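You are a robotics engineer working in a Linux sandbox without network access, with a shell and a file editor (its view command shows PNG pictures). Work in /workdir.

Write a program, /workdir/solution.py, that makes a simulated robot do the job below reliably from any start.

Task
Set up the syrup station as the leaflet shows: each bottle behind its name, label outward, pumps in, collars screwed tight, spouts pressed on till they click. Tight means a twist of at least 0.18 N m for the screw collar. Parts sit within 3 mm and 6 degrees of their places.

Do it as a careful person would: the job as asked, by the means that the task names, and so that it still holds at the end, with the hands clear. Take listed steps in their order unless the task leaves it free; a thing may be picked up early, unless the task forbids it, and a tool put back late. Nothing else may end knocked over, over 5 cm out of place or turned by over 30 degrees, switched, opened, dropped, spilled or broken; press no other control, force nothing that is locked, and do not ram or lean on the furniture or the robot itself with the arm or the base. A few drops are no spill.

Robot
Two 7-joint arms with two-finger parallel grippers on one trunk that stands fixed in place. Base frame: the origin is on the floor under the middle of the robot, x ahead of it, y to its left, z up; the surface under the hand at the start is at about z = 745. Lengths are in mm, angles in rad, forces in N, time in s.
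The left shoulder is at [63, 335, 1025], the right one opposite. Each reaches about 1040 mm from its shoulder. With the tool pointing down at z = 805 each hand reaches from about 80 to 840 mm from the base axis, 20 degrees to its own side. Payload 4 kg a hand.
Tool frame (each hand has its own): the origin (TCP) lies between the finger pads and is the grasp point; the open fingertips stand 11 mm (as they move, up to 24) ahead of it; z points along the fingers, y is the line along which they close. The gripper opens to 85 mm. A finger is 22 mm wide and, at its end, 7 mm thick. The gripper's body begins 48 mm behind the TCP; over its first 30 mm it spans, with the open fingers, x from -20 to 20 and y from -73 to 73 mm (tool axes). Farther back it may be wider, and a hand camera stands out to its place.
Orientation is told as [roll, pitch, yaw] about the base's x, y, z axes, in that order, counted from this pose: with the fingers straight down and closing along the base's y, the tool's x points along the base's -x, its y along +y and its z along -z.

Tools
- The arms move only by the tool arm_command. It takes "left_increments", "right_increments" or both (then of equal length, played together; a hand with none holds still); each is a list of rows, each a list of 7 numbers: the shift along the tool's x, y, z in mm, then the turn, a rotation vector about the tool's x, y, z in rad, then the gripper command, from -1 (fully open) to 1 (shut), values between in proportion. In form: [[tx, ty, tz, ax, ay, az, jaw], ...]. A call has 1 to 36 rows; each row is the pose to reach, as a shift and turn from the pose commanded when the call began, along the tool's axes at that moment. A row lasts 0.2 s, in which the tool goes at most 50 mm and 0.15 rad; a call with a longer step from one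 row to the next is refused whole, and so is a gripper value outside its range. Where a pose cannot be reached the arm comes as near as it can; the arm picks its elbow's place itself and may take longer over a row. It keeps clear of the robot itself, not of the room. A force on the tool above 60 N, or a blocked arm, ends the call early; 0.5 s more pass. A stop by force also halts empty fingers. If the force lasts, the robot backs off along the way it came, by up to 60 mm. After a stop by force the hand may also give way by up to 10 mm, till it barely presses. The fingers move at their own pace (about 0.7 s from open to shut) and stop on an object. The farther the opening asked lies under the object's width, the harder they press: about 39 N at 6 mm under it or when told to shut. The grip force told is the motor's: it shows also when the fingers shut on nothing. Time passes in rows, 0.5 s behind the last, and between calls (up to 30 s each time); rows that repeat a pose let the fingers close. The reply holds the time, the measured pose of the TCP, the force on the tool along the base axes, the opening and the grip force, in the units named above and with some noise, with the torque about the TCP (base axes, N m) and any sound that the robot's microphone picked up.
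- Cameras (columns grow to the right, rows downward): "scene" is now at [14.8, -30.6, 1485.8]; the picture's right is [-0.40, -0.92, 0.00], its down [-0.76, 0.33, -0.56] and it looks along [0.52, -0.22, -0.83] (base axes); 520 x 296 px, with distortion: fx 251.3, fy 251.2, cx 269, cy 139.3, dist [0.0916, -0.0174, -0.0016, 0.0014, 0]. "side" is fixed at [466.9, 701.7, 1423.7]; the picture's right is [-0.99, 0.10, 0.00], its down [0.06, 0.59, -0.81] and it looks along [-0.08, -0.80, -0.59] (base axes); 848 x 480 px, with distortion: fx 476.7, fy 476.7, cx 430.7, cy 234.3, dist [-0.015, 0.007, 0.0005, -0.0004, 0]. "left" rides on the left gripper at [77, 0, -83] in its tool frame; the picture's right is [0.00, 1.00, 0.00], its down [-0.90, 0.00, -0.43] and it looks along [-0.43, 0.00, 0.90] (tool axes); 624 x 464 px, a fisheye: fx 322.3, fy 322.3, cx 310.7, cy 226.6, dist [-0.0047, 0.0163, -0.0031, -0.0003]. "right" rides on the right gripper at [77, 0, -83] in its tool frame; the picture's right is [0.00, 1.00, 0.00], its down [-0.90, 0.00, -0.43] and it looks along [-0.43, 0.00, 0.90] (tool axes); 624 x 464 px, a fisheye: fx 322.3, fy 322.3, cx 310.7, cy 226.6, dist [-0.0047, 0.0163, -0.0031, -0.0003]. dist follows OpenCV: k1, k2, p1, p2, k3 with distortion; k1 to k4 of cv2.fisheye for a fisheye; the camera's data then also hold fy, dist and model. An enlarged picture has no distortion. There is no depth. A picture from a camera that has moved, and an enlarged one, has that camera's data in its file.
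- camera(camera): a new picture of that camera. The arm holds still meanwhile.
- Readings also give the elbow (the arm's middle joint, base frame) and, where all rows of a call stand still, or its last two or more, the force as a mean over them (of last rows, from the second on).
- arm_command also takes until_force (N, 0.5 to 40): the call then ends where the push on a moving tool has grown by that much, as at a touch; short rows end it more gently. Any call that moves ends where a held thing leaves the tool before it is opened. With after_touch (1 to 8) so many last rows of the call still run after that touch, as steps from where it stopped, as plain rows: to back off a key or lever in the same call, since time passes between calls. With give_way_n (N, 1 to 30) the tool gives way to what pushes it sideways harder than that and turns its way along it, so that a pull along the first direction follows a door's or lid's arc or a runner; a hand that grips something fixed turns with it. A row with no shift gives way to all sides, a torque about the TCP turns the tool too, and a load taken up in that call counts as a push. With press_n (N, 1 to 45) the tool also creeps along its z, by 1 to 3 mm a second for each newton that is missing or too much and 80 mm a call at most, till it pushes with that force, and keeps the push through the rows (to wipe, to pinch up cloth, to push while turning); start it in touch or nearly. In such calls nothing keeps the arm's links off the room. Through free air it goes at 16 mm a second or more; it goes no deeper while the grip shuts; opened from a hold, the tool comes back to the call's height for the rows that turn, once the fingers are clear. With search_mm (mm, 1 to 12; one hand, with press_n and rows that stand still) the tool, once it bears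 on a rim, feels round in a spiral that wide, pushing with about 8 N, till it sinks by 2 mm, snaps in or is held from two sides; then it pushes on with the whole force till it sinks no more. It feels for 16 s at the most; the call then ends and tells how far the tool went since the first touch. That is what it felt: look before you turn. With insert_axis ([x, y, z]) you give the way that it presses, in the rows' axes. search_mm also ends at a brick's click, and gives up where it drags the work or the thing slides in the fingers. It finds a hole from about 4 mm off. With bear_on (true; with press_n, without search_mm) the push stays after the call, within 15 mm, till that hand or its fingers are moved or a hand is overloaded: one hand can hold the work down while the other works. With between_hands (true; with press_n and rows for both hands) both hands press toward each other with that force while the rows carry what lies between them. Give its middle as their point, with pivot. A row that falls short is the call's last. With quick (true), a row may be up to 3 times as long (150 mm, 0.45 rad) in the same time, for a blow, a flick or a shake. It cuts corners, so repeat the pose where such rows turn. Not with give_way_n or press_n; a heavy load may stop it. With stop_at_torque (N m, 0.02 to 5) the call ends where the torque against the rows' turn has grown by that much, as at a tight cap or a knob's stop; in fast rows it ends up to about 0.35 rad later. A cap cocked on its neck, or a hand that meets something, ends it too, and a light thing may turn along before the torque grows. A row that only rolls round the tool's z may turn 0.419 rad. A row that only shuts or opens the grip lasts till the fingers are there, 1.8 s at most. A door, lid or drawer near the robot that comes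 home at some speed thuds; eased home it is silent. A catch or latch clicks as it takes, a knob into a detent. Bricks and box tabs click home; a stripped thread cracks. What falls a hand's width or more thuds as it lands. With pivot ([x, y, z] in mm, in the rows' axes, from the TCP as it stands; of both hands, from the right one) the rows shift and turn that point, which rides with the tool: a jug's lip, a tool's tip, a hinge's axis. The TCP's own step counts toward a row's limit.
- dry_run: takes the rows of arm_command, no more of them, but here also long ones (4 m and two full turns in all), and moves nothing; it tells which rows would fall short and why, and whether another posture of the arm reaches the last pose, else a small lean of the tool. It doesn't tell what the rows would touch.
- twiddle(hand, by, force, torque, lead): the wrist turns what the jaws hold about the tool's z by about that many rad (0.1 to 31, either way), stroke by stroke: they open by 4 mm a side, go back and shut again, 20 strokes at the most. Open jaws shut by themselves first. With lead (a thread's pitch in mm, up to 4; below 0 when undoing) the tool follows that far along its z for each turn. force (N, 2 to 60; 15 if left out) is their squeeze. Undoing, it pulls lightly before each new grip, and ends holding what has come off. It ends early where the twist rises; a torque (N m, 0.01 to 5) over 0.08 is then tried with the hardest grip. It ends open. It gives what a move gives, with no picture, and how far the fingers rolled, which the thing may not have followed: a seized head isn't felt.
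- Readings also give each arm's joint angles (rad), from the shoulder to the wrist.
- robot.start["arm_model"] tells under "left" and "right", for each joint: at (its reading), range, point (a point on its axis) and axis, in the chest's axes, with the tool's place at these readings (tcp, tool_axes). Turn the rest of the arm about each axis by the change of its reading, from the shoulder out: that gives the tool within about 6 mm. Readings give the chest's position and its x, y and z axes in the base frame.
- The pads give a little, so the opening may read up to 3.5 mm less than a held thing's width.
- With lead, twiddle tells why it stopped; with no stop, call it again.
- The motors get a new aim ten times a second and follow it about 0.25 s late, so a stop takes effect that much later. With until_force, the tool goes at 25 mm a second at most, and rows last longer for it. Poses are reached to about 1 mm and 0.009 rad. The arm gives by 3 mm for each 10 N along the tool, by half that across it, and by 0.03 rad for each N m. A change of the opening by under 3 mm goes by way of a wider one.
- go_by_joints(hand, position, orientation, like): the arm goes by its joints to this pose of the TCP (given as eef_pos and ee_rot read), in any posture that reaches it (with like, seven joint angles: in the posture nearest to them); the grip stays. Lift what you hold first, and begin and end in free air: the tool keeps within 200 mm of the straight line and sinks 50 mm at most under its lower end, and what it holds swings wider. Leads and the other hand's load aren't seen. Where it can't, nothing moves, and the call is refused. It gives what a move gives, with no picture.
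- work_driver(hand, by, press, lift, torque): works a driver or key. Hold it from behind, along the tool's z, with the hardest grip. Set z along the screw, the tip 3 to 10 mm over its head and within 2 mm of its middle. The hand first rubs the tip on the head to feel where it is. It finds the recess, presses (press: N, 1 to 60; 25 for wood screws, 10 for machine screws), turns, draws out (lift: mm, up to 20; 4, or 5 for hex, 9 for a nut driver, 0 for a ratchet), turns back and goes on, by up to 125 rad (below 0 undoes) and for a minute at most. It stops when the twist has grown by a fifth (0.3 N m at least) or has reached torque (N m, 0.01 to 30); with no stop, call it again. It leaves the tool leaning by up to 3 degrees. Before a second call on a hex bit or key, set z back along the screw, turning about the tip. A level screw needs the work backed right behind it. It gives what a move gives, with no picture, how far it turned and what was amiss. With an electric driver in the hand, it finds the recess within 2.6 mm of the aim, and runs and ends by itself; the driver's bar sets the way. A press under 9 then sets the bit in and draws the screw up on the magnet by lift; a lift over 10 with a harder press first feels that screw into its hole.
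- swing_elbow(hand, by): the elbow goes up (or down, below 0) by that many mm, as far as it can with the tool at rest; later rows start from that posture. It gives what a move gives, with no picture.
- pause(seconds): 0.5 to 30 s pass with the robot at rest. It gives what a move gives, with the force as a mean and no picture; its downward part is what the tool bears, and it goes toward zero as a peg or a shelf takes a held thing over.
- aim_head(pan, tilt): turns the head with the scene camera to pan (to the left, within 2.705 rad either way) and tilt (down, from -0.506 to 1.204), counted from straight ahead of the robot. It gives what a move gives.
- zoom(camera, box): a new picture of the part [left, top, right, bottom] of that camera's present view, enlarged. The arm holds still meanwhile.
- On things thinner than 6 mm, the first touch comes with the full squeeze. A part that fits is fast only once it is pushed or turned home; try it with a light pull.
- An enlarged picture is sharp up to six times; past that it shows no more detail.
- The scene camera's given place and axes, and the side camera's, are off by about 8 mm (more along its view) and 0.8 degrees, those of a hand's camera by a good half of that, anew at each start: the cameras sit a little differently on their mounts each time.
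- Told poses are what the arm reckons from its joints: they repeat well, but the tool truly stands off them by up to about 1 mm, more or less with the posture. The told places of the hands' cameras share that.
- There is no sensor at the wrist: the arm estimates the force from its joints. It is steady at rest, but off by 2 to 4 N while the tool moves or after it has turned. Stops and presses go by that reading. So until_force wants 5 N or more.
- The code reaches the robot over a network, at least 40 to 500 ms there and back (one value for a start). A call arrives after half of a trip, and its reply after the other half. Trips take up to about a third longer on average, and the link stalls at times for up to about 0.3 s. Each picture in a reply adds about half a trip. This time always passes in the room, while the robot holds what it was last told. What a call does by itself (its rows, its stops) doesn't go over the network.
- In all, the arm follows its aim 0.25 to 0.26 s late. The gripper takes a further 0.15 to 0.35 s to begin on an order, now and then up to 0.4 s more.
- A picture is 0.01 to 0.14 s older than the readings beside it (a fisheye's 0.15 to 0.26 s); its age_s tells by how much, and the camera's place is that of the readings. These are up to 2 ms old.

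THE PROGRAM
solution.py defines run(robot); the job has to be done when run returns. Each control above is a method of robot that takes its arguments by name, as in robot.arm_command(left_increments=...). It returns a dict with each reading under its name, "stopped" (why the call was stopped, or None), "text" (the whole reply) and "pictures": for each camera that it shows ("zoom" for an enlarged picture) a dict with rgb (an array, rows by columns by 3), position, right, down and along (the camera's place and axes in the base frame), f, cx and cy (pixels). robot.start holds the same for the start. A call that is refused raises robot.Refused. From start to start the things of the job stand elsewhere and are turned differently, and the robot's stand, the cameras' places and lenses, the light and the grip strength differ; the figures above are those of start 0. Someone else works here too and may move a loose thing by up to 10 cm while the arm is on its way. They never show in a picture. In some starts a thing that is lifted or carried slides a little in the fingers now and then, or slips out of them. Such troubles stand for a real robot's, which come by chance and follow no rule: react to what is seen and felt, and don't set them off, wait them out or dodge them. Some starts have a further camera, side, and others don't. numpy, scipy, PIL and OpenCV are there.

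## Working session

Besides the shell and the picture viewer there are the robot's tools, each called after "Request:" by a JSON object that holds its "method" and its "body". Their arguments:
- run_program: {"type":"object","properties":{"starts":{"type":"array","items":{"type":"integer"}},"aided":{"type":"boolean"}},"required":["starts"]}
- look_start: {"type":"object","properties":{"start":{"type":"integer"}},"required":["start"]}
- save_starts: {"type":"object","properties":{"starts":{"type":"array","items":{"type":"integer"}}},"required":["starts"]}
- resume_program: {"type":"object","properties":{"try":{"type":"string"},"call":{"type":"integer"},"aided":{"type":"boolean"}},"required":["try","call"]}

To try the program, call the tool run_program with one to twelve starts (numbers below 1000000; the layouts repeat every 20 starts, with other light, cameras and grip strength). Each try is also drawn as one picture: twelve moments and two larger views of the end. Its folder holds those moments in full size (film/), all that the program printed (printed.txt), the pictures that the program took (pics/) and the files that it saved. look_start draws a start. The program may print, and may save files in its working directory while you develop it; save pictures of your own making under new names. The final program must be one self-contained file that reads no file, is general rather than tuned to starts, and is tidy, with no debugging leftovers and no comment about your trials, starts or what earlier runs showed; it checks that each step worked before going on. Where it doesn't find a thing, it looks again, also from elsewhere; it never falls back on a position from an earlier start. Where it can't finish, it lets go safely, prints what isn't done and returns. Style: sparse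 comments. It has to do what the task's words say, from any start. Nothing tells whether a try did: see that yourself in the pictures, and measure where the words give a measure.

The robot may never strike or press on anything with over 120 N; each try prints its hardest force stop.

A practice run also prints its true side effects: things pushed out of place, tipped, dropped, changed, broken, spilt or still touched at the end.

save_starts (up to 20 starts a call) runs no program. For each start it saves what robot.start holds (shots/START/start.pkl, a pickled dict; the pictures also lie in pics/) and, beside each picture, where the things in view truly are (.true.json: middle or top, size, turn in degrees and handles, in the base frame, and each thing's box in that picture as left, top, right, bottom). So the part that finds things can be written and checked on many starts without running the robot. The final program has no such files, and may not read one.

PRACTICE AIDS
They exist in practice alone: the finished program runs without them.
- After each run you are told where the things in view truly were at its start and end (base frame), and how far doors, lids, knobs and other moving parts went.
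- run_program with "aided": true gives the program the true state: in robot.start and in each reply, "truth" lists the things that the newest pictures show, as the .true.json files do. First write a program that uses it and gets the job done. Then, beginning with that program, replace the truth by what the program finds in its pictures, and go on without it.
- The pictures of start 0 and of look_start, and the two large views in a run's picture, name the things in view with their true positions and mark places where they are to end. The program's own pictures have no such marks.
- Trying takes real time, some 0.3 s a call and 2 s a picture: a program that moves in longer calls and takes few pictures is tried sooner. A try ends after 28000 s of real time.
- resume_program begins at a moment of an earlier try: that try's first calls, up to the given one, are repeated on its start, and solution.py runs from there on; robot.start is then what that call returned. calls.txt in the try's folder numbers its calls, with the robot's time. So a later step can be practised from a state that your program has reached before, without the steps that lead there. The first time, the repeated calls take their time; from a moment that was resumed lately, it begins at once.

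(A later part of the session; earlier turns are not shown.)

```bash
cd /workdir; cat src/c_arm.py src/d_scene.py src/e_plan.py
```

```text
UPPER_ARM, FOREARM, HAND = 420.8, 314.3, 309.5


def rows_through(poses, stride):
    steps = [step_of(inverse(a) @ b) for a, b in zip(poses, poses[1:])]
    lengths = np.array([max(norm(s[:3]) / stride, norm(s[3:]) / 0.14, 1e-6) for s in steps])
    ends = np.cumsum(lengths)
    count = int(np.ceil(ends[-1]))
    shares = np.ones(count) if count < 2 else np.r_[0.5, np.ones(count - 1), 0.5]
    rows = []
    for at in np.cumsum(shares) / shares.sum() * ends[-1]:
        k = min(np.searchsorted(ends, at), len(steps) - 1)
        rows.append(poses[k] @ nudge(steps[k] * (1 - (ends[k] - at) / lengths[k])))
    return rows


class Arm:
    def __init__(self, link, side):
        self.link, self.side = link, side
        self.outward = 1 if side == "left" else -1
        start = link.reply
        chest = pose_of(start["chest position"], np.array(start["chest axes"]).T)
        self.shoulder = apply(chest, link.robot.start["arm_model"][side]["point"][1])
        self.aim = self.pose
        self.opening = 85.0
        self.lens = View(link.call("camera", camera=side)["pictures"][side])
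        self.mount = inverse(self.pose) @ self.lens.told
        self.fix, self.caddy, self.other = np.eye(4), None, None

    def reading(self, name):
        return np.array(self.link.reply[f"{self.side}_{name}"], float)

    @property
    def pose(self):
        rotation = Rotation.from_euler("xyz", self.reading("ee_rot")).as_matrix()
        return pose_of(self.reading("eef_pos"), rotation @ DOWNWARD)

    @property
    def gap(self):
        return float(self.reading("finger_gap"))

    @property
    def rest(self):
        further = 0 if self.caddy is None else max(0, self.outward * self.caddy[1, 3] + 30)
        return np.array([240, self.outward * (390 + further), TABLE_GUESS + 320])

    def posture(self, tool):
        """With the elbow up: the span to the wrist, its bend, and its roll (0 to 2 pi)."""
        reach = tool[:3, 3] - HAND * tool[:3, 2] - self.shoulder
        span, along = norm(reach), unit(reach)
        a = min(UPPER_ARM, (span ** 2 + UPPER_ARM ** 2 - FOREARM ** 2) / (2 * span))
        elbow = a * along + np.sqrt(UPPER_ARM ** 2 - a * a) * unit(UP - along[2] * along)
        forearm = unit(reach - elbow)
        back = -forearm @ tool[:3, :3]
        under = np.cross(np.cross(UP, along), forearm)
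        bend = np.copysign(np.arccos(np.clip(-back[2], -1, 1)), under @ tool[:3, 2])
        return span, bend, heading(back) % (2 * PI)

    def strain(self, tool):
        span, bend, roll = self.posture(tool)
        room = norm((apply(tool, [0 * UP, -HAND * UP]) - self.other.rest)[:, :2]).min()
        if not (255 < span < 722 and 0.15 < bend < 1.95 and 0.1 < roll < 2 * PI - 0.1 and room > 230):
            return np.inf
        return (max(0, span - 690) / 30 + max(0, 285 - span) / 30 + max(0, 0.4 - bend) * 3
                + max(0, 0.6 - roll) * 2 + max(0, roll - 4.4))

    def yaws(self, start, goal):
        """The tool's yaw at both ends, counted so that the wrist does not cross its stop."""
        first, last = self.posture(start)[2], self.posture(goal)[2]
        if start is self.aim:
            felt = PI - self.outward * self.reading("joint angles")[6]
            first = felt + wrap(first - felt)
        a, b = yaw_and_lean(start)[0], yaw_and_lean(goal)[0]
        swept = wrap(heading(goal[:3, 3] - self.shoulder) - heading(start[:3, 3] - self.shoulder))
        rough = a + last - first + swept
        return a, rough + wrap(b - rough)

    def play(self, poses, openings=None, **options):
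        """Runs the poses as rows and tells why they were cut short, if they were."""
        openings = openings or [self.opening] * len(poses)
        for i in range(0, len(poses), 36):
            rows = [[*step_of(inverse(self.aim) @ pose).tolist(), float(1 - opening / 42.5)]
                    for pose, opening in zip(poses[i:i + 36], openings[i:i + 36])]
            reply = self.link.call("arm_command", **{f"{self.side}_increments": rows}, **options)
            last = i + len(rows) - 1
            self.opening = openings[last]
            if reply["stopped"] or "out of reach" in reply["text"]:
                self.aim = self.pose
                return reply["stopped"] or "out of reach"
            self.aim = poses[last]
        return None

    def move(self, *legs, stride=45.0):
        """Each leg is a pose or a list of poses; the hand slows down between legs."""
        rows = [self.aim]
        for leg in legs:
            rows += rows_through([rows[-1], *np.reshape(leg, (-1, 4, 4))], stride)
        if trouble := self.play(rows[1:] + rows[-1:]):
            raise Setback(f"the {self.side} arm was stopped: {trouble}")
        self.aim = self.aim @ nudge(0.2 * step_of(inverse(self.aim) @ self.pose))

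    def feel(self, goal, force, stride=5.0):
        """Moves slowly towards the goal; tells whether something stopped it."""
        return self.play(rows_through([self.aim, goal], stride), until_force=force) is not None

    def reaches(self, poses):
        rows = [[*step_of(inverse(self.aim) @ pose).tolist(), 0.0] for pose in poses]
        return "fall short" not in self.link.call("dry_run", **{f"{self.side}_increments": rows})["text"]

    def grip(self, opening):
        if abs(opening - self.opening) > 0.5:
            self.play([self.aim], [opening])

    def raise_elbow(self):
        wrist = self.aim[:3, 3] - HAND * self.aim[:3, 2] - self.shoulder
        aside = unit(np.cross(UP, wrist)) @ (self.reading("elbow") - self.shoulder)
        if abs(aside) > 170:
            self.link.call("swing_elbow", hand=self.side, by=150)
            self.aim = self.pose

    def look(self, points=None):
        """A picture from the hand: all of its view, or enlarged around the points."""
        if points is None:
            picture = self.link.call("camera", camera=self.side)["pictures"][self.side]
        else:
            self.lens.pose = self.pose @ self.mount @ self.fix
            reply = self.link.call("zoom", camera=self.side, box=self.lens.box_around(points))
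            picture = reply["pictures"]["zoom"]
        return View(picture, self.fix, [(self.pose, hand_solids(self.gap + 4))], self.lens.white)

    def viewpoint(self, target, distance, yaw, lean=(0.0, 0.0)):
        tool = tool_pose(target, yaw, lean)
        sight = np.array([-np.sin(0.2), 0, np.cos(0.2)])
        return tool @ shift(*(-distance * sight - self.mount[:3, 3]))


class Link:
    """Passes calls to the robot and keeps the newest readings and all that was heard."""

    def __init__(self, robot):
        self.robot, self.reply, self.heard = robot, robot.start, []

    def call(self, name, **arguments):
        reply = getattr(self.robot, name)(**arguments)
        if "left_eef_pos" in reply:
            self.reply = reply
        self.heard += [line for line in reply["text"].splitlines() if line.startswith("heard")]
        return reply


class Obstacles:
    FAR = 20.0

    def __init__(self, bodies):
        solids = [(pose, solid) for pose, solids in bodies for solid in solids if solid.faces is None]
        self.solids = [(inverse(pose), solid) for pose, solid in solids]
        corners = [apply(pose, solid.corners) for pose, solid in solids]
        self.low = np.reshape([c.min(0) for c in corners], (-1, 3)) - self.FAR
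        self.high = np.reshape([c.max(0) for c in corners], (-1, 3)) + self.FAR

    def gaps(self, points):
        """How near the points come to each solid."""
        gaps = np.full(len(self.solids), self.FAR)
        columns = np.ascontiguousarray(points.T)
        for i in np.flatnonzero(((self.low < columns.max(1)) & (self.high > columns.min(1))).all(1)):
            near = ((columns > self.low[i, :, None]) & (columns < self.high[i, :, None])).all(0)
            if near.any():
                back, solid = self.solids[i]
                gaps[i] = min(self.FAR, solid.distance(apply(back, points[near])).min())
        return gaps


class Scene:
    """What is known of the workplace."""

    def __init__(self, board, size, caddy):
        self.board, self.half, self.caddy = board, size / 2, caddy
        self.things, self.rack_holes, self.pegs = [], [], []

    @property
    def level(self):
        return self.caddy[2, 3]

    def rebase(self, caddy):
        change = caddy @ inverse(self.caddy)
        self.board, self.caddy = change @ self.board, caddy
        for thing in self.things:
            thing.pose = change @ thing.pose

    def loose(self, kind):
        return [thing for thing in self.things if thing.kind is kind and thing.pocket is None]

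    def fitted(self, kinds, pocket):
        return next((thing for thing in self.things if thing.kind in kinds and thing.pocket == pocket), None)

    def missing(self, kind):
        return kind.count - sum(thing.kind is kind for thing in self.things)

    def seat(self, kind, pocket):
        return self.caddy @ shift(0, POCKETS[pocket], kind.seat)

    def rack(self):
        if not self.rack_holes:
            return []
        x, y = np.array(self.rack_holes).T
        doubt = max(0, RACK_SPAN - np.ptp(y))
        across, ends = np.median(x) + [-21, 21], (y.min() - 32 - doubt, y.max() + 32 + doubt)
        return [box(across, ends, (RACK_HEIGHT - 10, RACK_HEIGHT)),
                box(across, (ends[0], y.min() - 20), (0, RACK_HEIGHT)),
                box(across, (y.max() + 20, ends[1]), (0, RACK_HEIGHT))]

    def bodies(self, but=None):
        return [(self.caddy, CADDY + self.rack())] + [
            (thing.pose, thing.kind.solids) for thing in self.things if thing is not but]

    def obstacles(self, but=None):
        """The bodies, the board and the table. The room behind and beside counts as taken, but where a thing lies."""
        x, y = self.half
        room = [box((-x, x), (-y, y), (-60, 0)), box((-900, x + 60), (-900, 900), (-90, -BOARD_THICKNESS))]
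        room += [box((-900, 900), (side * (y + 280), side * 1200), (-100, 900)) for side in (-1, 1)]
        marks = [apply(inverse(self.board), thing.mark) for thing in self.things]
        rear, bay, _ = min(marks, key=lambda mark: mark[0], default=(0, 0, 0))
        for front, sides in ((-x, (-900, bay - 90)), (min(-x, rear - 50), (bay - 90, bay + 90)), (-x, (bay + 90, 900))):
            room.append(Solid([(front - back, side, z) for side in sides
                               for back, z in ((10, -12), (130, 265), (500, 265), (500, -12))]))
        return Obstacles(self.bodies(but) + [(self.board, room)])

    def rests(self, thing):
        """The poses in which a thing can be set down in the open, each with a cost."""
        kind, others = thing.kind, [other for other in self.things if other is not thing]
        taken = [apply(self.caddy, np.vstack([skin_of(CADDY + self.rack(), 20), *self.pegs]))]
        taken = np.vstack(taken + [apply(other.pose, other.kind.skin) for other in others])
        places = apply(self.board, level_grid(20, *self.half - 60))
        room = norm((places[:, :, None] - taken)[..., :2]).min(-1)
        found = [(0, self.caddy @ shift(*hole, RACK_HEIGHT)) for hole in self.rack_holes if kind is PUMP]
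        found = [(cost, pose) for cost, pose in found if all(apart(pose, other.pose) > 20 for other in others)]
        for place, lean, yaw in itertools.product(peaks_of(room, places, 7, 50)[:2], kind.rests, range(0, 360, 30)):
            pose = turn(z=np.radians(yaw)) @ turn(*np.radians(lean))
            skin = apply(pose, kind.skin)
            pose = shift(*place - np.r_[skin[:, :2].mean(0), skin[:, 2].min()]) @ pose
            if norm((apply(pose, kind.skin[::5])[:, None] - taken)[..., :2]).min() > 25:
                found.append((6 * tilt_of(pose), pose))
        return found

    def screened(self, views, but=None):
        return [view.behind(self.bodies(but)) for view in views]

    def update(self, views, kinds, needed):
        """Forgets loose things that are gone and finds missing ones that stand upright."""
        for thing in list(self.things):
            share = colour_share(thing.kind, thing.pose, self.screened(views, thing))
            if thing.pocket is None and share is not None and share < 0.15 and tilt_of(thing.pose) < 0.2:
                self.things.remove(thing)
        for kind in kinds:
            if self.missing(kind):
                self.find_upright(kind, self.screened(views), needed)

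    def find_upright(self, kind, views, needed):
        height = RACK_HEIGHT if kind is PUMP else 0
        points, fits = apply(self.board, level_grid(3, *self.half + 6) + (height + kind.mark) * UP), []
        for place in spots(kind, views, points, 3)[:kind.count + 3]:
            near = [view for view in views if view.scale(place) > 0.65]
            score, pose = fit_upright(kind, place - kind.mark * UP, near)
            if score > needed and (colour_share(kind, pose, near) or 0) > 0.5:
                fits.append((score, pose))
        for _, pose in sorted(fits, key=lambda fit: -fit[0]):
            if self.add(kind, pose):
                place = apply(inverse(self.caddy), pose[:3, 3])
                if kind is PUMP:
                    self.rack_holes.append(place[:2])
                elif kind is SPOUT:
                    self.pegs.append(place)

    def find_seated(self, kind, views):
        """Finds a thing that has dropped onto a seat. One with a front stays loose, to be fitted anew."""
        for pocket in range(3):
            if not self.fitted(BOTTLES if kind in BOTTLES else [kind], pocket):
                seat, screened = self.seat(kind, pocket), self.screened(views)
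                score, pose = fit_near(kind, seat, screened, 3)
                if score > 0.65 and apart(pose, seat) < 5 and (colour_share(kind, pose, views) or 0) > 0.6:
                    if (thing := self.add(kind, pose)) and not kind.symmetry:
                        thing.pocket = pocket

    def find_fallen(self, kind, views, centre):
        bodies, views = Obstacles(self.bodies()), self.screened(views)
        places = [place for place in lumps(kind, views, np.r_[centre[:2], self.level])
                  if bodies.gaps(place[None]).min() > 2 and sum(view.sees(place[None])[0] for view in views) > 1]
        for place in places[:8 if kind is PUMP else 3]:
            score, pose = fit_fallen(kind, place, views)
            if score > 0.58 and (colour_share(kind, pose, views) or 0) > 0.5 and (thing := self.add(kind, pose)):
                return thing
        return None

    def add(self, kind, pose):
        if not self.missing(kind) or any(apart(pose, t.pose) < 15 for t in self.things if t.kind is kind):
            return None
        self.things.append(Thing(kind, pose))
        return self.things[-1]


HOVER = 80
SPARE = 12
HEIGHTS = (24, 38, 54, 100, 156, 210, 260)


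def route(arm, start, goal, cloud, obstacles, level, loaded):
    """The legs of a clear way, or None. A load is kept low and level, an empty hand high."""
    first, last = arm.yaws(start, goal)
    leans = [complex(*yaw_and_lean(pose)[1]) for pose in (start, goal)]

    def pose_at(corner):
        share = corner[3]
        lean = (1 - share) * leans[0] + share * leans[1] * np.exp(1j * loaded * (first - last))
        lean *= np.exp(1j * loaded * share * (last - first))
        return tool_pose(corner[:3], first + share * (last - first), (lean.real, lean.imag))

    def poses_between(a, b):
        turning = abs(b[3] - a[3]) * (abs(last - first) + abs(leans[1] - leans[0]))
        count = int(max(norm(np.subtract(b, a)) / 14, turning / 0.12)) + 2
        return (pose_at(corner) for corner in np.linspace(a, b, count))

    @lru_cache(None)
    def gaps_at(corner):
        pose = pose_at(corner)
        return obstacles.gaps(apply(pose, cloud)) if corner in ends or arm.strain(pose) < 2.5 else None

    @lru_cache(None)
    def clear(a, b, least):
        needed = np.minimum(np.minimum(gaps_at(a), gaps_at(b)) - 1.5, 12)
        if a[:2] == b[:2] and a[3] == b[3]:
            needed[needed < -2] = -np.inf  # it is drawn out of a hole
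        else:
            needed = np.maximum(needed, least)
        return all(arm.strain(pose) <= worst and (obstacles.gaps(apply(pose, cloud)) >= needed).all()
                   for pose in poses_between(a, b))

    def lifted(pose, height):
        return pose[2, 3] + max(0, level + height - apply(pose, cloud)[:, 2].min())

    ends = (*start[:3, 3], 0), (*goal[:3, 3], 1)
    worst = max(2.5, arm.strain(start))
    out, back = ([(*pose[:2, 3], lifted(pose, height), share) for height in HEIGHTS]
                 for share, pose in enumerate((start, goal)))
    weights = [1 + height / 70 if loaded else 1 if height > 200 else 12 - height / 30 for height in HEIGHTS]
    ways = [(weight * norm(np.subtract(a, b)[:2]) + a[2] + b[2], (a, b)) for weight, a, b in zip(weights, out, back)]
    for via in grid(45, 225, 360) + (start + goal)[:2, 3] / 2:
        lengths = norm(via - start[:2, 3]), norm(via - goal[:2, 3])
        ways += [(u * lengths[0] + w * lengths[1] + 2 * max(a[2], b[2]) + 120, (a, (*via, *a[2:]), (*via, *b[2:]), b))
                 for u, a in zip(weights, out) for w, b in zip(weights, back)]
    ways.sort()
    for least in (11, 2):
        for _, middle in ways:
            if all(gaps_at(corner) is not None and (gaps_at(corner) >= least).all() for corner in middle):
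                legs = [(a, b) for a, b in zip((ends[0], *middle), (*middle, ends[1])) if a != b]
                if all(clear(a, b, least) for a, b in legs):
                    return [list(poses_between(a, b)) for a, b in legs]
    return None


@lru_cache
def holds(kind, spare):
    """The ways to hold a part, as (cost, its pose in the tool's frame, width). Spare ones do not serve to fit it."""
    def hold(axis, way, pitch, depth, width):
        tool = axis @ turn(z=np.radians(way)) @ turn(y=pitch) @ pose_of(0, DOWNWARD)
        return inverse(tool @ shift(z=depth - finger_reach(width))), width

    found, pitches = [], np.radians(range(-170, 181, 10))
    for way, pitch, depth in itertools.product(kind.grip_ways, pitches, kind.grip_depths):
        height = kind.grip_floor + depth * abs(np.cos(pitch)) + 11 * abs(np.sin(pitch))
        cost = 0.15 * (kind.grip_depths[0] - depth) + (kind is SPOUT) * 0.5 * abs(np.sin(np.radians(way)))
        found.append((cost, *hold(shift(z=height), way, pitch, depth, kind.width)))
    for (axis, width), way, pitch in itertools.product(kind.spare_grips * spare, range(0, 360, 15), pitches):
        pose, _ = hold(axis, way, pitch, 4, width)
        if Obstacles([(inverse(pose), hand_solids(width))]).gaps(kind.skin).min() > -0.5:
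            found.append((0.5, pose, width))
    return found


def effort(arm, tool, width, lift, obstacles):
    """How awkward it is to grip or let go at a pose; infinite if it cannot be done."""
    strain = max(arm.strain(pose) for pose in (tool, shift(z=lift) @ tool, tool @ shift(z=-HOVER)))
    if strain > 2:
        return np.inf
    gaps = obstacles.FAR
    stages = [(tool @ shift(z=-back), width + SPARE) for back in (0, 12, 30, 55, HOVER)]
    for pose, gap in stages + [(shift(z=z) @ tool, width) for z in (0, lift)]:
        gaps = np.minimum(gaps, obstacles.gaps(apply(pose, hand_skin(gap, 8))))
        if gaps.min() < 1:
            return np.inf
    return strain + 0.1 * np.maximum(8 - np.sort(gaps), 0) @ np.r_[0.5, np.ones(len(gaps) - 1)]


def draw_of(kind, pose):
    """How far a thing must rise from where it rests to be free."""
    return kind.plunge if kind in BOTTLES or kind is PUMP and tilt_of(pose) < 0.3 else 20


def spun(kind, goals):
    """The goals, for a round part in every turn about its axis."""
    return [(cost, goal @ turn(z=spin)) for cost, goal in goals
            for spin in ([0] if kind.symmetry else np.radians(range(0, 360, 15)))]


def grasps(arms, thing, goals, spare, obstacles, dislike):
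    """Yields (arm, hold, width, goal) for taking a thing to one of the goals, the easiest first."""
    kind, order, queue, known = thing.kind, itertools.count(), [], {}
    costs, goals = map(np.array, zip(*spun(kind, goals)))
    costs = costs + 0.05 * norm((goals - thing.pose)[:, :3, 0])

    def leaning(poses, hold, most):
        slant = np.arccos(np.clip(-poses[..., 2, :3] @ hold[2, :3], -1, 1))
        return np.where(slant < most, slant + 2 * slant ** 2, np.inf)

    def push(cost, *entry):
        if cost < np.inf:
            heapq.heappush(queue, (cost, next(order), *entry))

    for (cost, hold, width), arm in itertools.product(holds(kind, spare), arms):
        cost += leaning(thing.pose, hold, 1.3) + min(costs + leaning(goals, hold, 1.8))
        push(cost + dislike(arm, thing.pose @ inverse(hold)), "pick", arm, hold, width, None)
    while queue:
        cost, _, stage, arm, hold, width, goal = heapq.heappop(queue)
        if stage == "pick":
            cost += effort(arm, thing.pose @ inverse(hold), width, draw_of(kind, thing.pose), obstacles)
            placing = costs + leaning(goals, hold, 1.8)
            for more, goal in zip(placing - min(placing), goals):
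                push(cost + more, "place", arm, hold, width, goal)
        elif stage == "place":
            place = goal @ inverse(hold)
            key = arm, width, place.round(2).tobytes()
            if key not in known:
                known[key] = effort(arm, place, width, draw_of(kind, goal) if spare else kind.plunge, obstacles)
            push(cost + known[key], "ready", arm, hold, width, goal)
        else:
            yield arm, hold, width, goal
```

```bash
cd /workdir; cat src/f_job.py
```

```text
SURE_TWIST = 0.18 + 0.03  # what is asked, and a margin for the noise of the reading
THREAD_PITCH, THREAD_LENGTH, STROKE = 3.0, 6.8, 3.75
ROLLS = (2.4, 0.9, 3.9)


class Job:
    def __init__(self, robot):
        self.link = Link(robot)
        self.arms = [Arm(self.link, side) for side in ("left", "right")]
        self.arms[1].other, self.arms[0].other = self.arms
        self.arm = self.scene = self.names = self.head_view = self.head_caddy = None
        self.load = self.hold = self.held_gap = None
        self.last_seen, self.failed_grips = {}, []

    # Getting about

    def travel(self, arm, goal):
        obstacles, level = (self.scene.obstacles(), self.scene.level) if self.scene else (Obstacles([]), TABLE_GUESS)
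        legs = route(arm, arm.aim, goal, hand_skin(round(arm.opening), 14), obstacles, level, False)
        if legs is None:
            raise Setback(f"there is no clear way for the {arm.side} hand")
        arm.move(*legs)
        arm.raise_elbow()

    def way(self, arm, start, goal, load, hold, width):
        cloud = np.vstack([hand_skin(round(width), 14), apply(hold, load.kind.skin)])
        return route(arm, start, goal @ inverse(hold), cloud, self.scene.obstacles(load), self.scene.level, True)

    def park(self, arm):
        if norm(arm.aim[:3, 3] - arm.rest) > 10:
            self.travel(arm, tool_pose(arm.rest, 1.6))

    def use(self, arm):
        if self.arm not in (None, arm):
            self.park(self.arm)
        self.arm = arm
        if arm.caddy is not None:
            self.scene.rebase(arm.caddy)

    def nearer_arm(self, point):
        ready = [arm for arm in self.arms if arm.caddy is not None]
        return min(ready, key=lambda arm: max(norm((point - arm.shoulder)[:2]), 600) - (arm is self.arm))

    def stand_over(self, target, distance, roll, lean=0.0):
        """Brings the hand's camera to look at a target from above everything; tells whether it could."""
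        arm, obstacles = self.arm, self.scene.obstacles()
        bearing = heading(target - arm.shoulder)
        for more, back in itertools.product(np.arange(0, 0.9, 0.05), (0, 25, 50)):
            tilt = (lean + more) * np.array([np.sin(bearing), -np.cos(bearing)])
            pose = arm.viewpoint(target, distance + back, bearing + roll, tilt)
            skin = apply(pose, hand_skin(85, 14))
            if arm.strain(pose) < 0.8 and skin[:, 2].min() > self.scene.level + 180 and obstacles.gaps(skin).min() > 15:
                self.travel(arm, pose)
                arm.grip(85)
                return True
        return False

    # Looking

    def find_station(self):
        for arm in self.arms:
            self.park(arm)
        for pan, tilt in ((0, 0.95), (-0.3, 0.85), (0.3, 0.85), (0, 1.15), (-0.7, 0.9), (0.7, 0.9), (0, 0.6)):
            self.link.call("aim_head", pan=pan, tilt=tilt)
            self.head_view = View(self.link.call("camera", camera="scene")["pictures"]["scene"])
            if found := find_station(self.head_view):
                view = self.look_from_head(apply(found[0], grid(50, *found[1] / 2 + 90, 0)))
                found = find_station(view) or found
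                self.head_caddy = spot_caddy(view, found[2])
                if self.head_caddy is not None and (names := read_plates(view, self.head_caddy)):
                    self.scene, self.names = Scene(*found), names
                    return
        raise Setback("the caddy and its names were not found")

    def look_from_head(self, points):
        reply = self.link.call("zoom", camera="scene", box=self.head_view.box_around(points))
        return View(reply["pictures"]["zoom"], white=self.head_view.white)

    def calibrate(self, arm):
        """Learns from the caddy how a hand's camera sits, and where the caddy is for that arm."""
        self.use(arm)
        scene, sightings, whites, wide = self.scene, [], [], []
        stands = ((0.8, 0.5, 300), (2.4, 0.0, 260), (4.0, 0.25, 260), (3.2, 0.1, 280), (1.6, 0.3, 280), (0.8, 0.1, 260))
        for roll, lean, distance in stands:
            if len(sightings) < 3 and self.stand_over(apply(scene.caddy, 36 * UP), distance, roll, lean):
                view = arm.look(around(apply(scene.caddy, CADDY_TOP[0].corners), 32))
                wide.append(arm.look())
                if (seen := spot_caddy(view, scene.caddy)) is not None:
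                    sightings.append((matches(CADDY_TOP[:1], seen, view, 1.0), view))
                    metal = apply(seen, list(itertools.product((-33, 0, 33), (-113, -40, 40, 113), [36])))
                    whites.append(unit(np.median(sample(view.rgb, view.project(metal)[None])[0], axis=0)))
        if len(sightings) < 3:
            raise Setback(f"the {arm.side} hand's camera did not find the caddy")
        arm.lens.white = np.mean(whites, axis=0) / np.mean(whites)
        caddy, arm.fix = calibrate(sightings, scene.caddy, arm.mount, 10)
        scene.rebase(caddy)
        for view in wide:
            view.pose, view.white = view.told @ arm.fix, arm.lens.white
        scene.update(wide, BOTTLES + [PUMP], 0.6)
        arm.caddy, arm.fix = calibrate(sightings, shift(z=self.touch_caddy()) @ caddy, arm.mount, 0.2)
        scene.rebase(arm.caddy)
        self.hunt([PUMP])

    def touch_caddy(self):
        """How much higher than thought the caddy's top is felt."""
        arm, obstacles = self.arm, self.scene.obstacles()
        poses = [self.scene.caddy @ tool_pose([0, y, 36 + finger_reach(0)], yaw)
                 for y in (-40, 40) for yaw in np.radians(range(0, 360, 45))]
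        touch = min(poses, key=lambda pose: effort(arm, shift(z=4) @ pose, 0, 20, obstacles)
                    + 0.1 * norm((pose - arm.aim)[:3, 0]) + 0.001 * arm.posture(pose)[0])
        arm.grip(0)
        self.travel(arm, shift(z=20) @ touch)
        arm.feel(shift(z=-8) @ touch, 7, stride=2.0)
        felt = arm.pose[2, 3] - touch[2, 3]
        arm.move(shift(z=30) @ touch)
        if abs(felt) > 6:
            raise Setback("the caddy was not felt where it was seen")
        return felt

    def hunt(self, kinds):
        """Looks over the board, from several sides, till no thing of these kinds is missing."""
        scene = self.scene
        centres = [apply(scene.board, [0, side * 0.62 * scene.half[1], 20]) for side in (-1, 1, 0)]
        if kinds[0] not in BOTTLES:
            centres[:2] = centres[1::-1]
        centres = [self.last_seen[kind] for kind in kinds if kind in self.last_seen and scene.missing(kind)] + centres
        for centre in centres:
            views = []
            for roll in ROLLS:
                if not any(scene.missing(kind) for kind in kinds):
                    return
                self.use(self.nearer_arm(centre))
                if self.stand_over(centre, 320, roll):
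                    views.append(self.arm.look(around(centre, 250)))
                    scene.update(views, KINDS, 0.5 + 0.1 * bool(self.last_seen))
            for kind in filter(scene.missing, kinds):
                scene.find_seated(kind, views)
                if scene.missing(kind) and len(views) > 1 and (thing := scene.find_fallen(kind, views, centre)):
                    self.survey(thing)

    def survey(self, thing):
        """Measures from three sides how a fallen thing lies."""
        self.use(self.nearer_arm(thing.mark))
        views = [self.arm.look(around(apply(thing.pose, thing.kind.skin), 30))
                 for roll in ROLLS[::-1] if self.stand_over(thing.mark, 280, roll)]
        score, pose = fit_fallen(thing.kind, thing.mark, self.scene.screened(views, thing))
        if score > 0.5 and len(views) > 1:
            thing.pose = pose

    def relocate(self, thing, reach=12):
        """Looks closely at a thing; tells whether it is still there."""
        view = self.arm.look(around(apply(thing.pose, thing.kind.skin), 6 + reach))
        score, pose = fit_near(thing.kind, thing.pose, self.scene.screened([view], thing), reach)
        if score > 0.5:
            thing.label_known &= apart(pose, thing.pose) < 7
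            thing.pose = pose
        return score > 0.5

    def lose(self, thing):
        if thing in self.scene.things:
            self.scene.things.remove(thing)
        self.last_seen[thing.kind] = np.r_[thing.pose[:2, 3], self.scene.level + 20]

    def faces_front(self, thing):
        return abs(heading((inverse(self.scene.caddy) @ thing.pose)[:3, 0])) < np.radians(4.5)

    def read_label(self, bottle):
        """Turns a bottle's frame so that x points to its label."""
        unseen = np.ones(4, bool)
        self.use(self.nearer_arm(bottle.mark))
        arm, rolls = self.arm, list(np.arange(0.5, 4.9, 0.4))
        bearing = heading(bottle.mark - arm.shoulder)

        def target(roll):
            return bottle.mark - 65 * np.array([np.cos(bearing + roll), np.sin(bearing + roll), 0])

        def promise(roll):
            eye = apply(arm.viewpoint(target(roll), 220, bearing + roll), arm.mount[:3, 3])
            x, y, _ = unit(eye - bottle.mark) @ bottle.pose[:3, :3]
            return ramp(np.array([x, y, -x, -y]), 0.25, 0.35) @ unseen - 0.1 * abs(roll - arm.posture(arm.aim)[2])

        for _ in range(5):
            roll = max(rolls, key=promise)
            rolls.remove(roll)
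            if not self.stand_over(target(roll), 220, roll):
                continue
            view, = self.scene.screened([arm.look(around(apply(bottle.pose, bottle.kind.skin), 20))], bottle)
            score, pose = fit_near(bottle.kind, bottle.pose, [view])
            if score < 0.45 or apart(pose, bottle.pose) > 9:
                break
            bottle.pose = pose
            amounts = print_on_faces(pose, view)
            unseen &= np.isnan(amounts)
            labelled = np.nan_to_num(amounts) > PRINTED
            if labelled.any() or unseen.sum() == 1:
                face = np.nanargmax(amounts) if labelled.any() else unseen.argmax()
                bottle.pose, bottle.label_known = pose @ turn(z=face * PI / 2), True
                return
        self.lose(bottle)
        raise Setback(f"the label of the {bottle.kind.name} was not seen")

    def inspect(self, things):
        """With the hands clear, looks whether labels or nozzles face the front; in doubt, from near by."""
        scene = self.scene
        self.park(self.arm)
        poses = [self.head_caddy @ inverse(scene.caddy) @ thing.pose for thing in things]
        view = self.look_from_head(around([apply(pose, t.kind.skin) for pose, t in zip(poses, things)], 25))
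        for thing, pose in zip(things, poses):
            score, pose = fit_near(thing.kind, pose, [view.behind([(self.head_caddy, CADDY)])])
            if thing.kind is SPOUT:
                sure = score > 0.5 and pose[:3, 0] @ self.head_caddy[:3, 0] > np.cos(np.radians(4.5))
            else:
                sure = print_on_faces(pose, view)[0] > PRINTED
            if not sure:
                self.check_fitted(thing, afresh=True)
            thing.proven = True

    def check_fitted(self, thing, afresh=False):
        seen = not afresh and self.relocate(thing, 5)
        for roll in ROLLS:
            if not seen:
                self.use(self.nearer_arm(thing.mark))
                seen = self.stand_over(thing.mark, 200, roll) and self.relocate(thing, 5)
        if not seen:
            self.lose(thing)
            raise Setback(f"the {thing.kind.name} is not seen in its place")
        if afresh and thing.kind in BOTTLES:
            self.read_label(thing)
        if thing.kind.symmetry and not self.faces_front(thing):
            thing.pocket = None
            raise Setback(f"the {thing.kind.name} does not face the front")

    # Handling

    def dislike(self, arm, pick):
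        failures = sum(np.exp(-((pick - tool)[:3, :3] ** 2).sum() / 0.3) for tool in self.failed_grips
                       if apart(pick, tool) < 30)
        return 2 * failures + (0.05 * norm((pick - arm.aim)[:3, 0]) if arm is self.arm else 0.5)

    def plan(self, thing, goals, spare=False):
        """(arm, hold, width, goal in the caddy's frame) for the easiest move to one of the goals, or None."""
        options = grasps(self.arms, thing, goals, spare, self.scene.obstacles(thing), self.dislike) if goals else []
        for arm, hold, width, goal in itertools.islice(options, 6):
            above = shift(z=draw_of(thing.kind, goal) if spare else thing.kind.plunge) @ goal
            if self.way(arm, thing.pose @ inverse(hold), above, thing, hold, width):
                return arm, hold, width, inverse(self.scene.caddy) @ goal
        return None

    def take(self, thing, arm, hold, width):
        kind = thing.kind
        self.use(arm)
        arm.grip(min(arm.opening, width + SPARE))
        self.failed_grips.append(thing.pose @ inverse(hold))
        self.travel(arm, thing.pose @ inverse(hold) @ shift(z=-HOVER))
        arm.grip(width + SPARE)
        self.scene.update([arm.look()], KINDS, 0.62)
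        if thing not in self.scene.things or not self.relocate(thing):
            self.lose(thing)
            raise Setback(f"the {kind.name} is no longer where it was")
        if kind in BOTTLES and (not thing.label_known or any(map(self.scene.missing, BOTTLES))):
            raise Setback("a bottle has been moved")
        pick = thing.pose @ inverse(hold)
        if self.scene.obstacles(thing).gaps(apply(pick, hand_skin(width + SPARE, 8))).min() < 0:
            raise Setback(f"there is no room for the fingers beside the {kind.name}")
        arm.feel(pick, 12)
        if apart(arm.pose, pick) < 3:
            arm.grip(0)
        if arm.opening > 0 or abs(arm.gap - width) > 3:
            self.let_go(width)
            self.lose(thing)
            raise Setback(f"the fingers did not close on the {kind.name}")
        self.load, self.hold, self.held_gap = thing, inverse(arm.pose) @ thing.pose, arm.gap

    def let_go(self, width):
        arm = self.arm
        arm.grip(min(85, max(width + SPARE, arm.gap + 6 * (arm.opening == 0))))
        self.load = None
        arm.move(arm.aim @ shift(z=-HOVER), stride=25)

    def check_load(self):
        """Looks how the load sits in the fingers; tells how far it has slid."""
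        arm, kind, before = self.arm, self.load.kind, self.hold
        self.load.pose = arm.pose @ before
        if arm.gap < 3:
            raise Setback(f"the {kind.name} slipped out")
        guess = before
        if arm.gap < self.held_gap - 3:  # it has slid down to a thinner part
            guess = before @ shift(z=kind.grip_floor + 10 - kind.skin[:, 2].max())
        view = arm.look(around(apply(arm.pose @ guess, kind.skin), 12))
        score, hold = fit_held(kind, arm.pose, arm.gap, guess, view)
        if score < 0.4 or apply(hold, kind.skin)[:, 2].min() > finger_reach(arm.gap) - 4:
            raise Setback(f"the {kind.name} sits badly in the fingers")
        self.hold, self.held_gap, self.load.pose = hold, arm.gap, arm.pose @ hold
        return norm(apply(hold, kind.skin) - apply(before, kind.skin)).max()

    def carry(self, goal):
        arm = self.arm
        for _ in range(5):
            legs = self.way(arm, arm.aim, goal, self.load, self.hold, self.held_gap)
            if legs is None:
                break
            for leg in legs:
                arm.move(leg, stride=24)
                if self.check_load() > 4:
                    break
            else:
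                return
        raise Setback(f"the {self.load.kind.name} could not be carried to its place")

    def insert(self, seat, pocket):
        """Lowers the load onto its seat, feeling about for the way in, and lets go."""
        arm, thing, kind = self.arm, self.load, self.load.kind
        base = self.scene.fitted(BOTTLES if kind is PUMP else [PUMP], pocket)
        if base:
            self.relocate(base, 5)
            seat = pose_of([*base.pose[:2, 3], seat[2, 3]], seat[:3, :3])
        step = 2.0 if kind in BOTTLES else 1.3
        tries = [0j] + [step * k * np.exp(2j * PI * n / (5 * k)) for k in (1, 2) for n in range(5 * k)]
        for aside in tries:
            goal = shift(aside.real, aside.imag) @ seat @ inverse(self.hold)
            arm.move(shift(z=arm.aim[2, 3] - goal[2, 3]) @ goal, stride=10)
            heard = len(self.link.heard)
            arm.feel(shift(z=-7) @ goal, 12 if kind in (COLLAR, SPOUT) else 8)
            high = arm.pose[2, 3] - goal[2, 3]
            if abs(arm.gap - self.held_gap) > 3:
                self.let_go(self.held_gap)
                self.lose(thing)
                raise Setback(f"the {kind.name} slipped")
            clicked = any("snap" in sound or "click" in sound for sound in self.link.heard[heard:])
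            if clicked if kind is SPOUT else high < (3 if kind is COLLAR else 6):
                break
            arm.move(shift(z=max(high + 6, 16 * (kind is SPOUT))) @ goal, stride=10)
            self.check_load()
        else:
            raise Setback(f"the {kind.name} did not go into its place")
        thing.pose, thing.pocket = seat, pocket
        self.let_go(self.held_gap)

    def put_down(self, rest=None):
        """Sets the load down in the open or, failing that, where it is."""
        arm, thing = self.arm, self.load
        if rest is None and abs(arm.gap - self.held_gap) < 3:
            obstacles, least = self.scene.obstacles(thing), np.inf
            for cost, pose in spun(thing.kind, self.scene.rests(thing)):
                cost += effort(arm, pose @ inverse(self.hold), round(arm.gap), 20, obstacles)
                if cost < least:
                    least, rest = cost, pose
        if rest is not None:
            with suppress(Setback):
                self.carry(shift(z=draw_of(thing.kind, rest)) @ rest)
        if arm.gap > 3:
            lowest = apply(arm.aim @ self.hold, thing.kind.skin)[:, 2].min()
            arm.feel(shift(z=self.scene.level - 2 - lowest) @ arm.aim, 6)
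        thing.pose = arm.pose @ self.hold
        self.lose(thing)
        self.let_go(self.held_gap)

    def relay(self, thing, seat):
        """Moves a thing that cannot go straight to its seat into the open, better turned; tells whether it could."""
        rests, pose = self.scene.rests(thing), thing.pose
        if thing.kind is PUMP:
            handy = []
            for cost, thing.pose in rests:
                if tilt_of(thing.pose) > 1 and self.plan(thing, [(0, seat)]):
                    handy.append((cost, thing.pose))
            rests, thing.pose = handy, pose
        if plan := self.plan(thing, rests, spare=True):
            self.take(thing, *plan[:3])
            self.put_down(self.scene.caddy @ plan[3])
        return plan is not None

    def install(self, wanted):
        """Fits one of the wanted (kind, pocket)."""
        scene = self.scene
        self.hunt(list(dict(wanted)))
        pairs = [(thing, pocket) for kind, pocket in wanted for thing in scene.loose(kind)]
        if wanted[0][0] not in BOTTLES:
            pairs.sort(key=lambda pair: apart(pair[0].pose, scene.caddy) - 1000 * tilt_of(pair[0].pose))
        for thing, pocket in pairs:
            if thing.kind in BOTTLES and not thing.label_known:
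                self.read_label(thing)
            if plan := self.plan(thing, [(0, scene.seat(thing.kind, pocket))]):
                self.take(thing, *plan[:3])
                self.carry(shift(z=thing.kind.plunge) @ scene.caddy @ plan[3])
                self.insert(scene.caddy @ plan[3], pocket)
                self.check_fitted(thing)
                return
        if not any(self.relay(thing, scene.seat(thing.kind, pocket)) for thing, pocket in pairs):
            raise Setback("it cannot be reached" if pairs else "it was not found")

    # Screwing

    def collar_depth(self, collar):
        """Looks how far a collar is down its thread."""
        views = self.scene.screened([self.arm.look(around(collar.mark, 35))], collar)
        poses = [shift(z=z) @ collar.pose for z in range(-8, 13, 2)]
        found = search(COLLAR.solids, COLLAR.tint, poses, grid(0.7, 4, 4, 0), views, 0.6)
        score, pose = best_fit(COLLAR.solids, found[:3], views, ANYHOW[:3])
        if score < 0.45:
            raise Setback("the collar is not seen on its bottle")
        collar.pose = pose
        return self.scene.level + COLLAR.seat - pose[2, 3]

    def roll(self, angle, sink, step):
        shares = np.linspace(0, 1, int(abs(angle) / step) + 2)[1:]
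        rows = [self.arm.aim @ shift(z=share * sink) @ turn(z=share * angle) for share in shares]
        if trouble := self.arm.play(rows + rows[-1:]):
            raise Setback(f"the {self.arm.side} wrist was stopped: {trouble}")

    def stroke(self, angle, sink):
        """Grips the collar, turns it and opens; gives the twist that it bore."""
        arm = self.arm
        arm.grip(0)
        if abs(arm.gap - COLLAR.width) > 3:
            raise Setback("the fingers did not close on the collar")
        if arm.reading("grip_force") > 36:  # the pads are to slip long before the thread could strip
            arm.grip(COLLAR.width - 6 * 32 / arm.reading("grip_force"))
        self.roll(angle, sink, 0.22)
        borne = arm.reading("ft_torque")[2]
        arm.grip(COLLAR.width + SPARE)
        return borne - arm.reading("ft_torque")[2]

    def screw(self, collar):
        self.use(self.nearer_arm(collar.mark))
        arm, proofs = self.arm, 0

        def stance(lift):
            height = lift + 1.5 + finger_reach(COLLAR.width)
            return tool_pose(collar.pose[:3, 3] + height * UP, heading(collar.mark - arm.shoulder) + 0.6 + STROKE)

        arm.grip(COLLAR.width + SPARE)
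        self.travel(arm, stance(60))
        to_go = max(0, THREAD_LENGTH - self.collar_depth(collar))
        arm.feel(stance(0), 12)
        try:
            for count in range(12):
                angle = STROKE if to_go > 0 else 2.4 - 0.09 * count
                sink = min(to_go, THREAD_PITCH * angle / (2 * PI))
                proofs += self.stroke(angle, sink) > SURE_TWIST
                to_go -= sink
                if proofs == 2:
                    break
                self.roll(-angle, 0, 0.3)
        finally:
            self.let_go(COLLAR.width)
        if self.collar_depth(collar) < THREAD_LENGTH - 2 or proofs < 2:
            raise Setback("it is not tight yet")
        collar.proven = True

    # The job

    def steps_left(self):
        """What is still to do, in the leaflet's order, as (words, action)."""
        if self.scene is None:
            return [("set up the station", self.find_station)]
        steps = [(f"measure the caddy with the {arm.side} hand", partial(self.calibrate, arm))
                 for arm in self.arms[::-1] if arm.caddy is None]
        for kinds in (self.names, [PUMP] * 3, [COLLAR] * 3, [SPOUT] * 3):
            parts = [self.scene.fitted(kinds, k) for k in range(3)]
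            names = [f"the {kind.name}" + (kind is not bottle) * f" of the {bottle.name}"
                     for kind, bottle in zip(kinds, self.names)]
            wanted = [(kinds[k], k) for k in ((2, 1, 0) if kinds is self.names else (0, 1, 2)) if not parts[k]]
            steps += [(f"fit {names[k]}", partial(self.install, wanted)) for _, k in wanted]
            unproven = [k for k in (2, 1, 0) if not (parts[k] and parts[k].proven)]
            if COLLAR in kinds:
                steps += [(f"tighten {names[k]}", partial(self.screw, parts[k])) for k in unproven]
            elif PUMP not in kinds and unproven:
                steps.append((f"check the {'spouts' if SPOUT in kinds else 'labels'}", partial(self.inspect, parts)))
        return steps

    def attempt(self, words, action):
        try:
            action()
        except (Setback, self.link.robot.Refused) as trouble:
            print(f"Could not {words}: {trouble}.")

    def work(self):
        attempts = Counter()
        while (steps := self.steps_left()) and attempts[steps[0][0]] < 8:
            attempts[steps[0][0]] += 1
            self.attempt(*steps[0])
            if self.load:
                self.attempt(f"put the {self.load.kind.name} down", self.put_down)
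        if self.arm and not self.load:
            self.attempt("draw the hand back", partial(self.park, self.arm))
        return [words for words, _ in steps]


def run(robot):
    left = Job(robot).work()
    print("Not done: " + "; ".join(left) + "." if left else "The syrup station is set up.")
```

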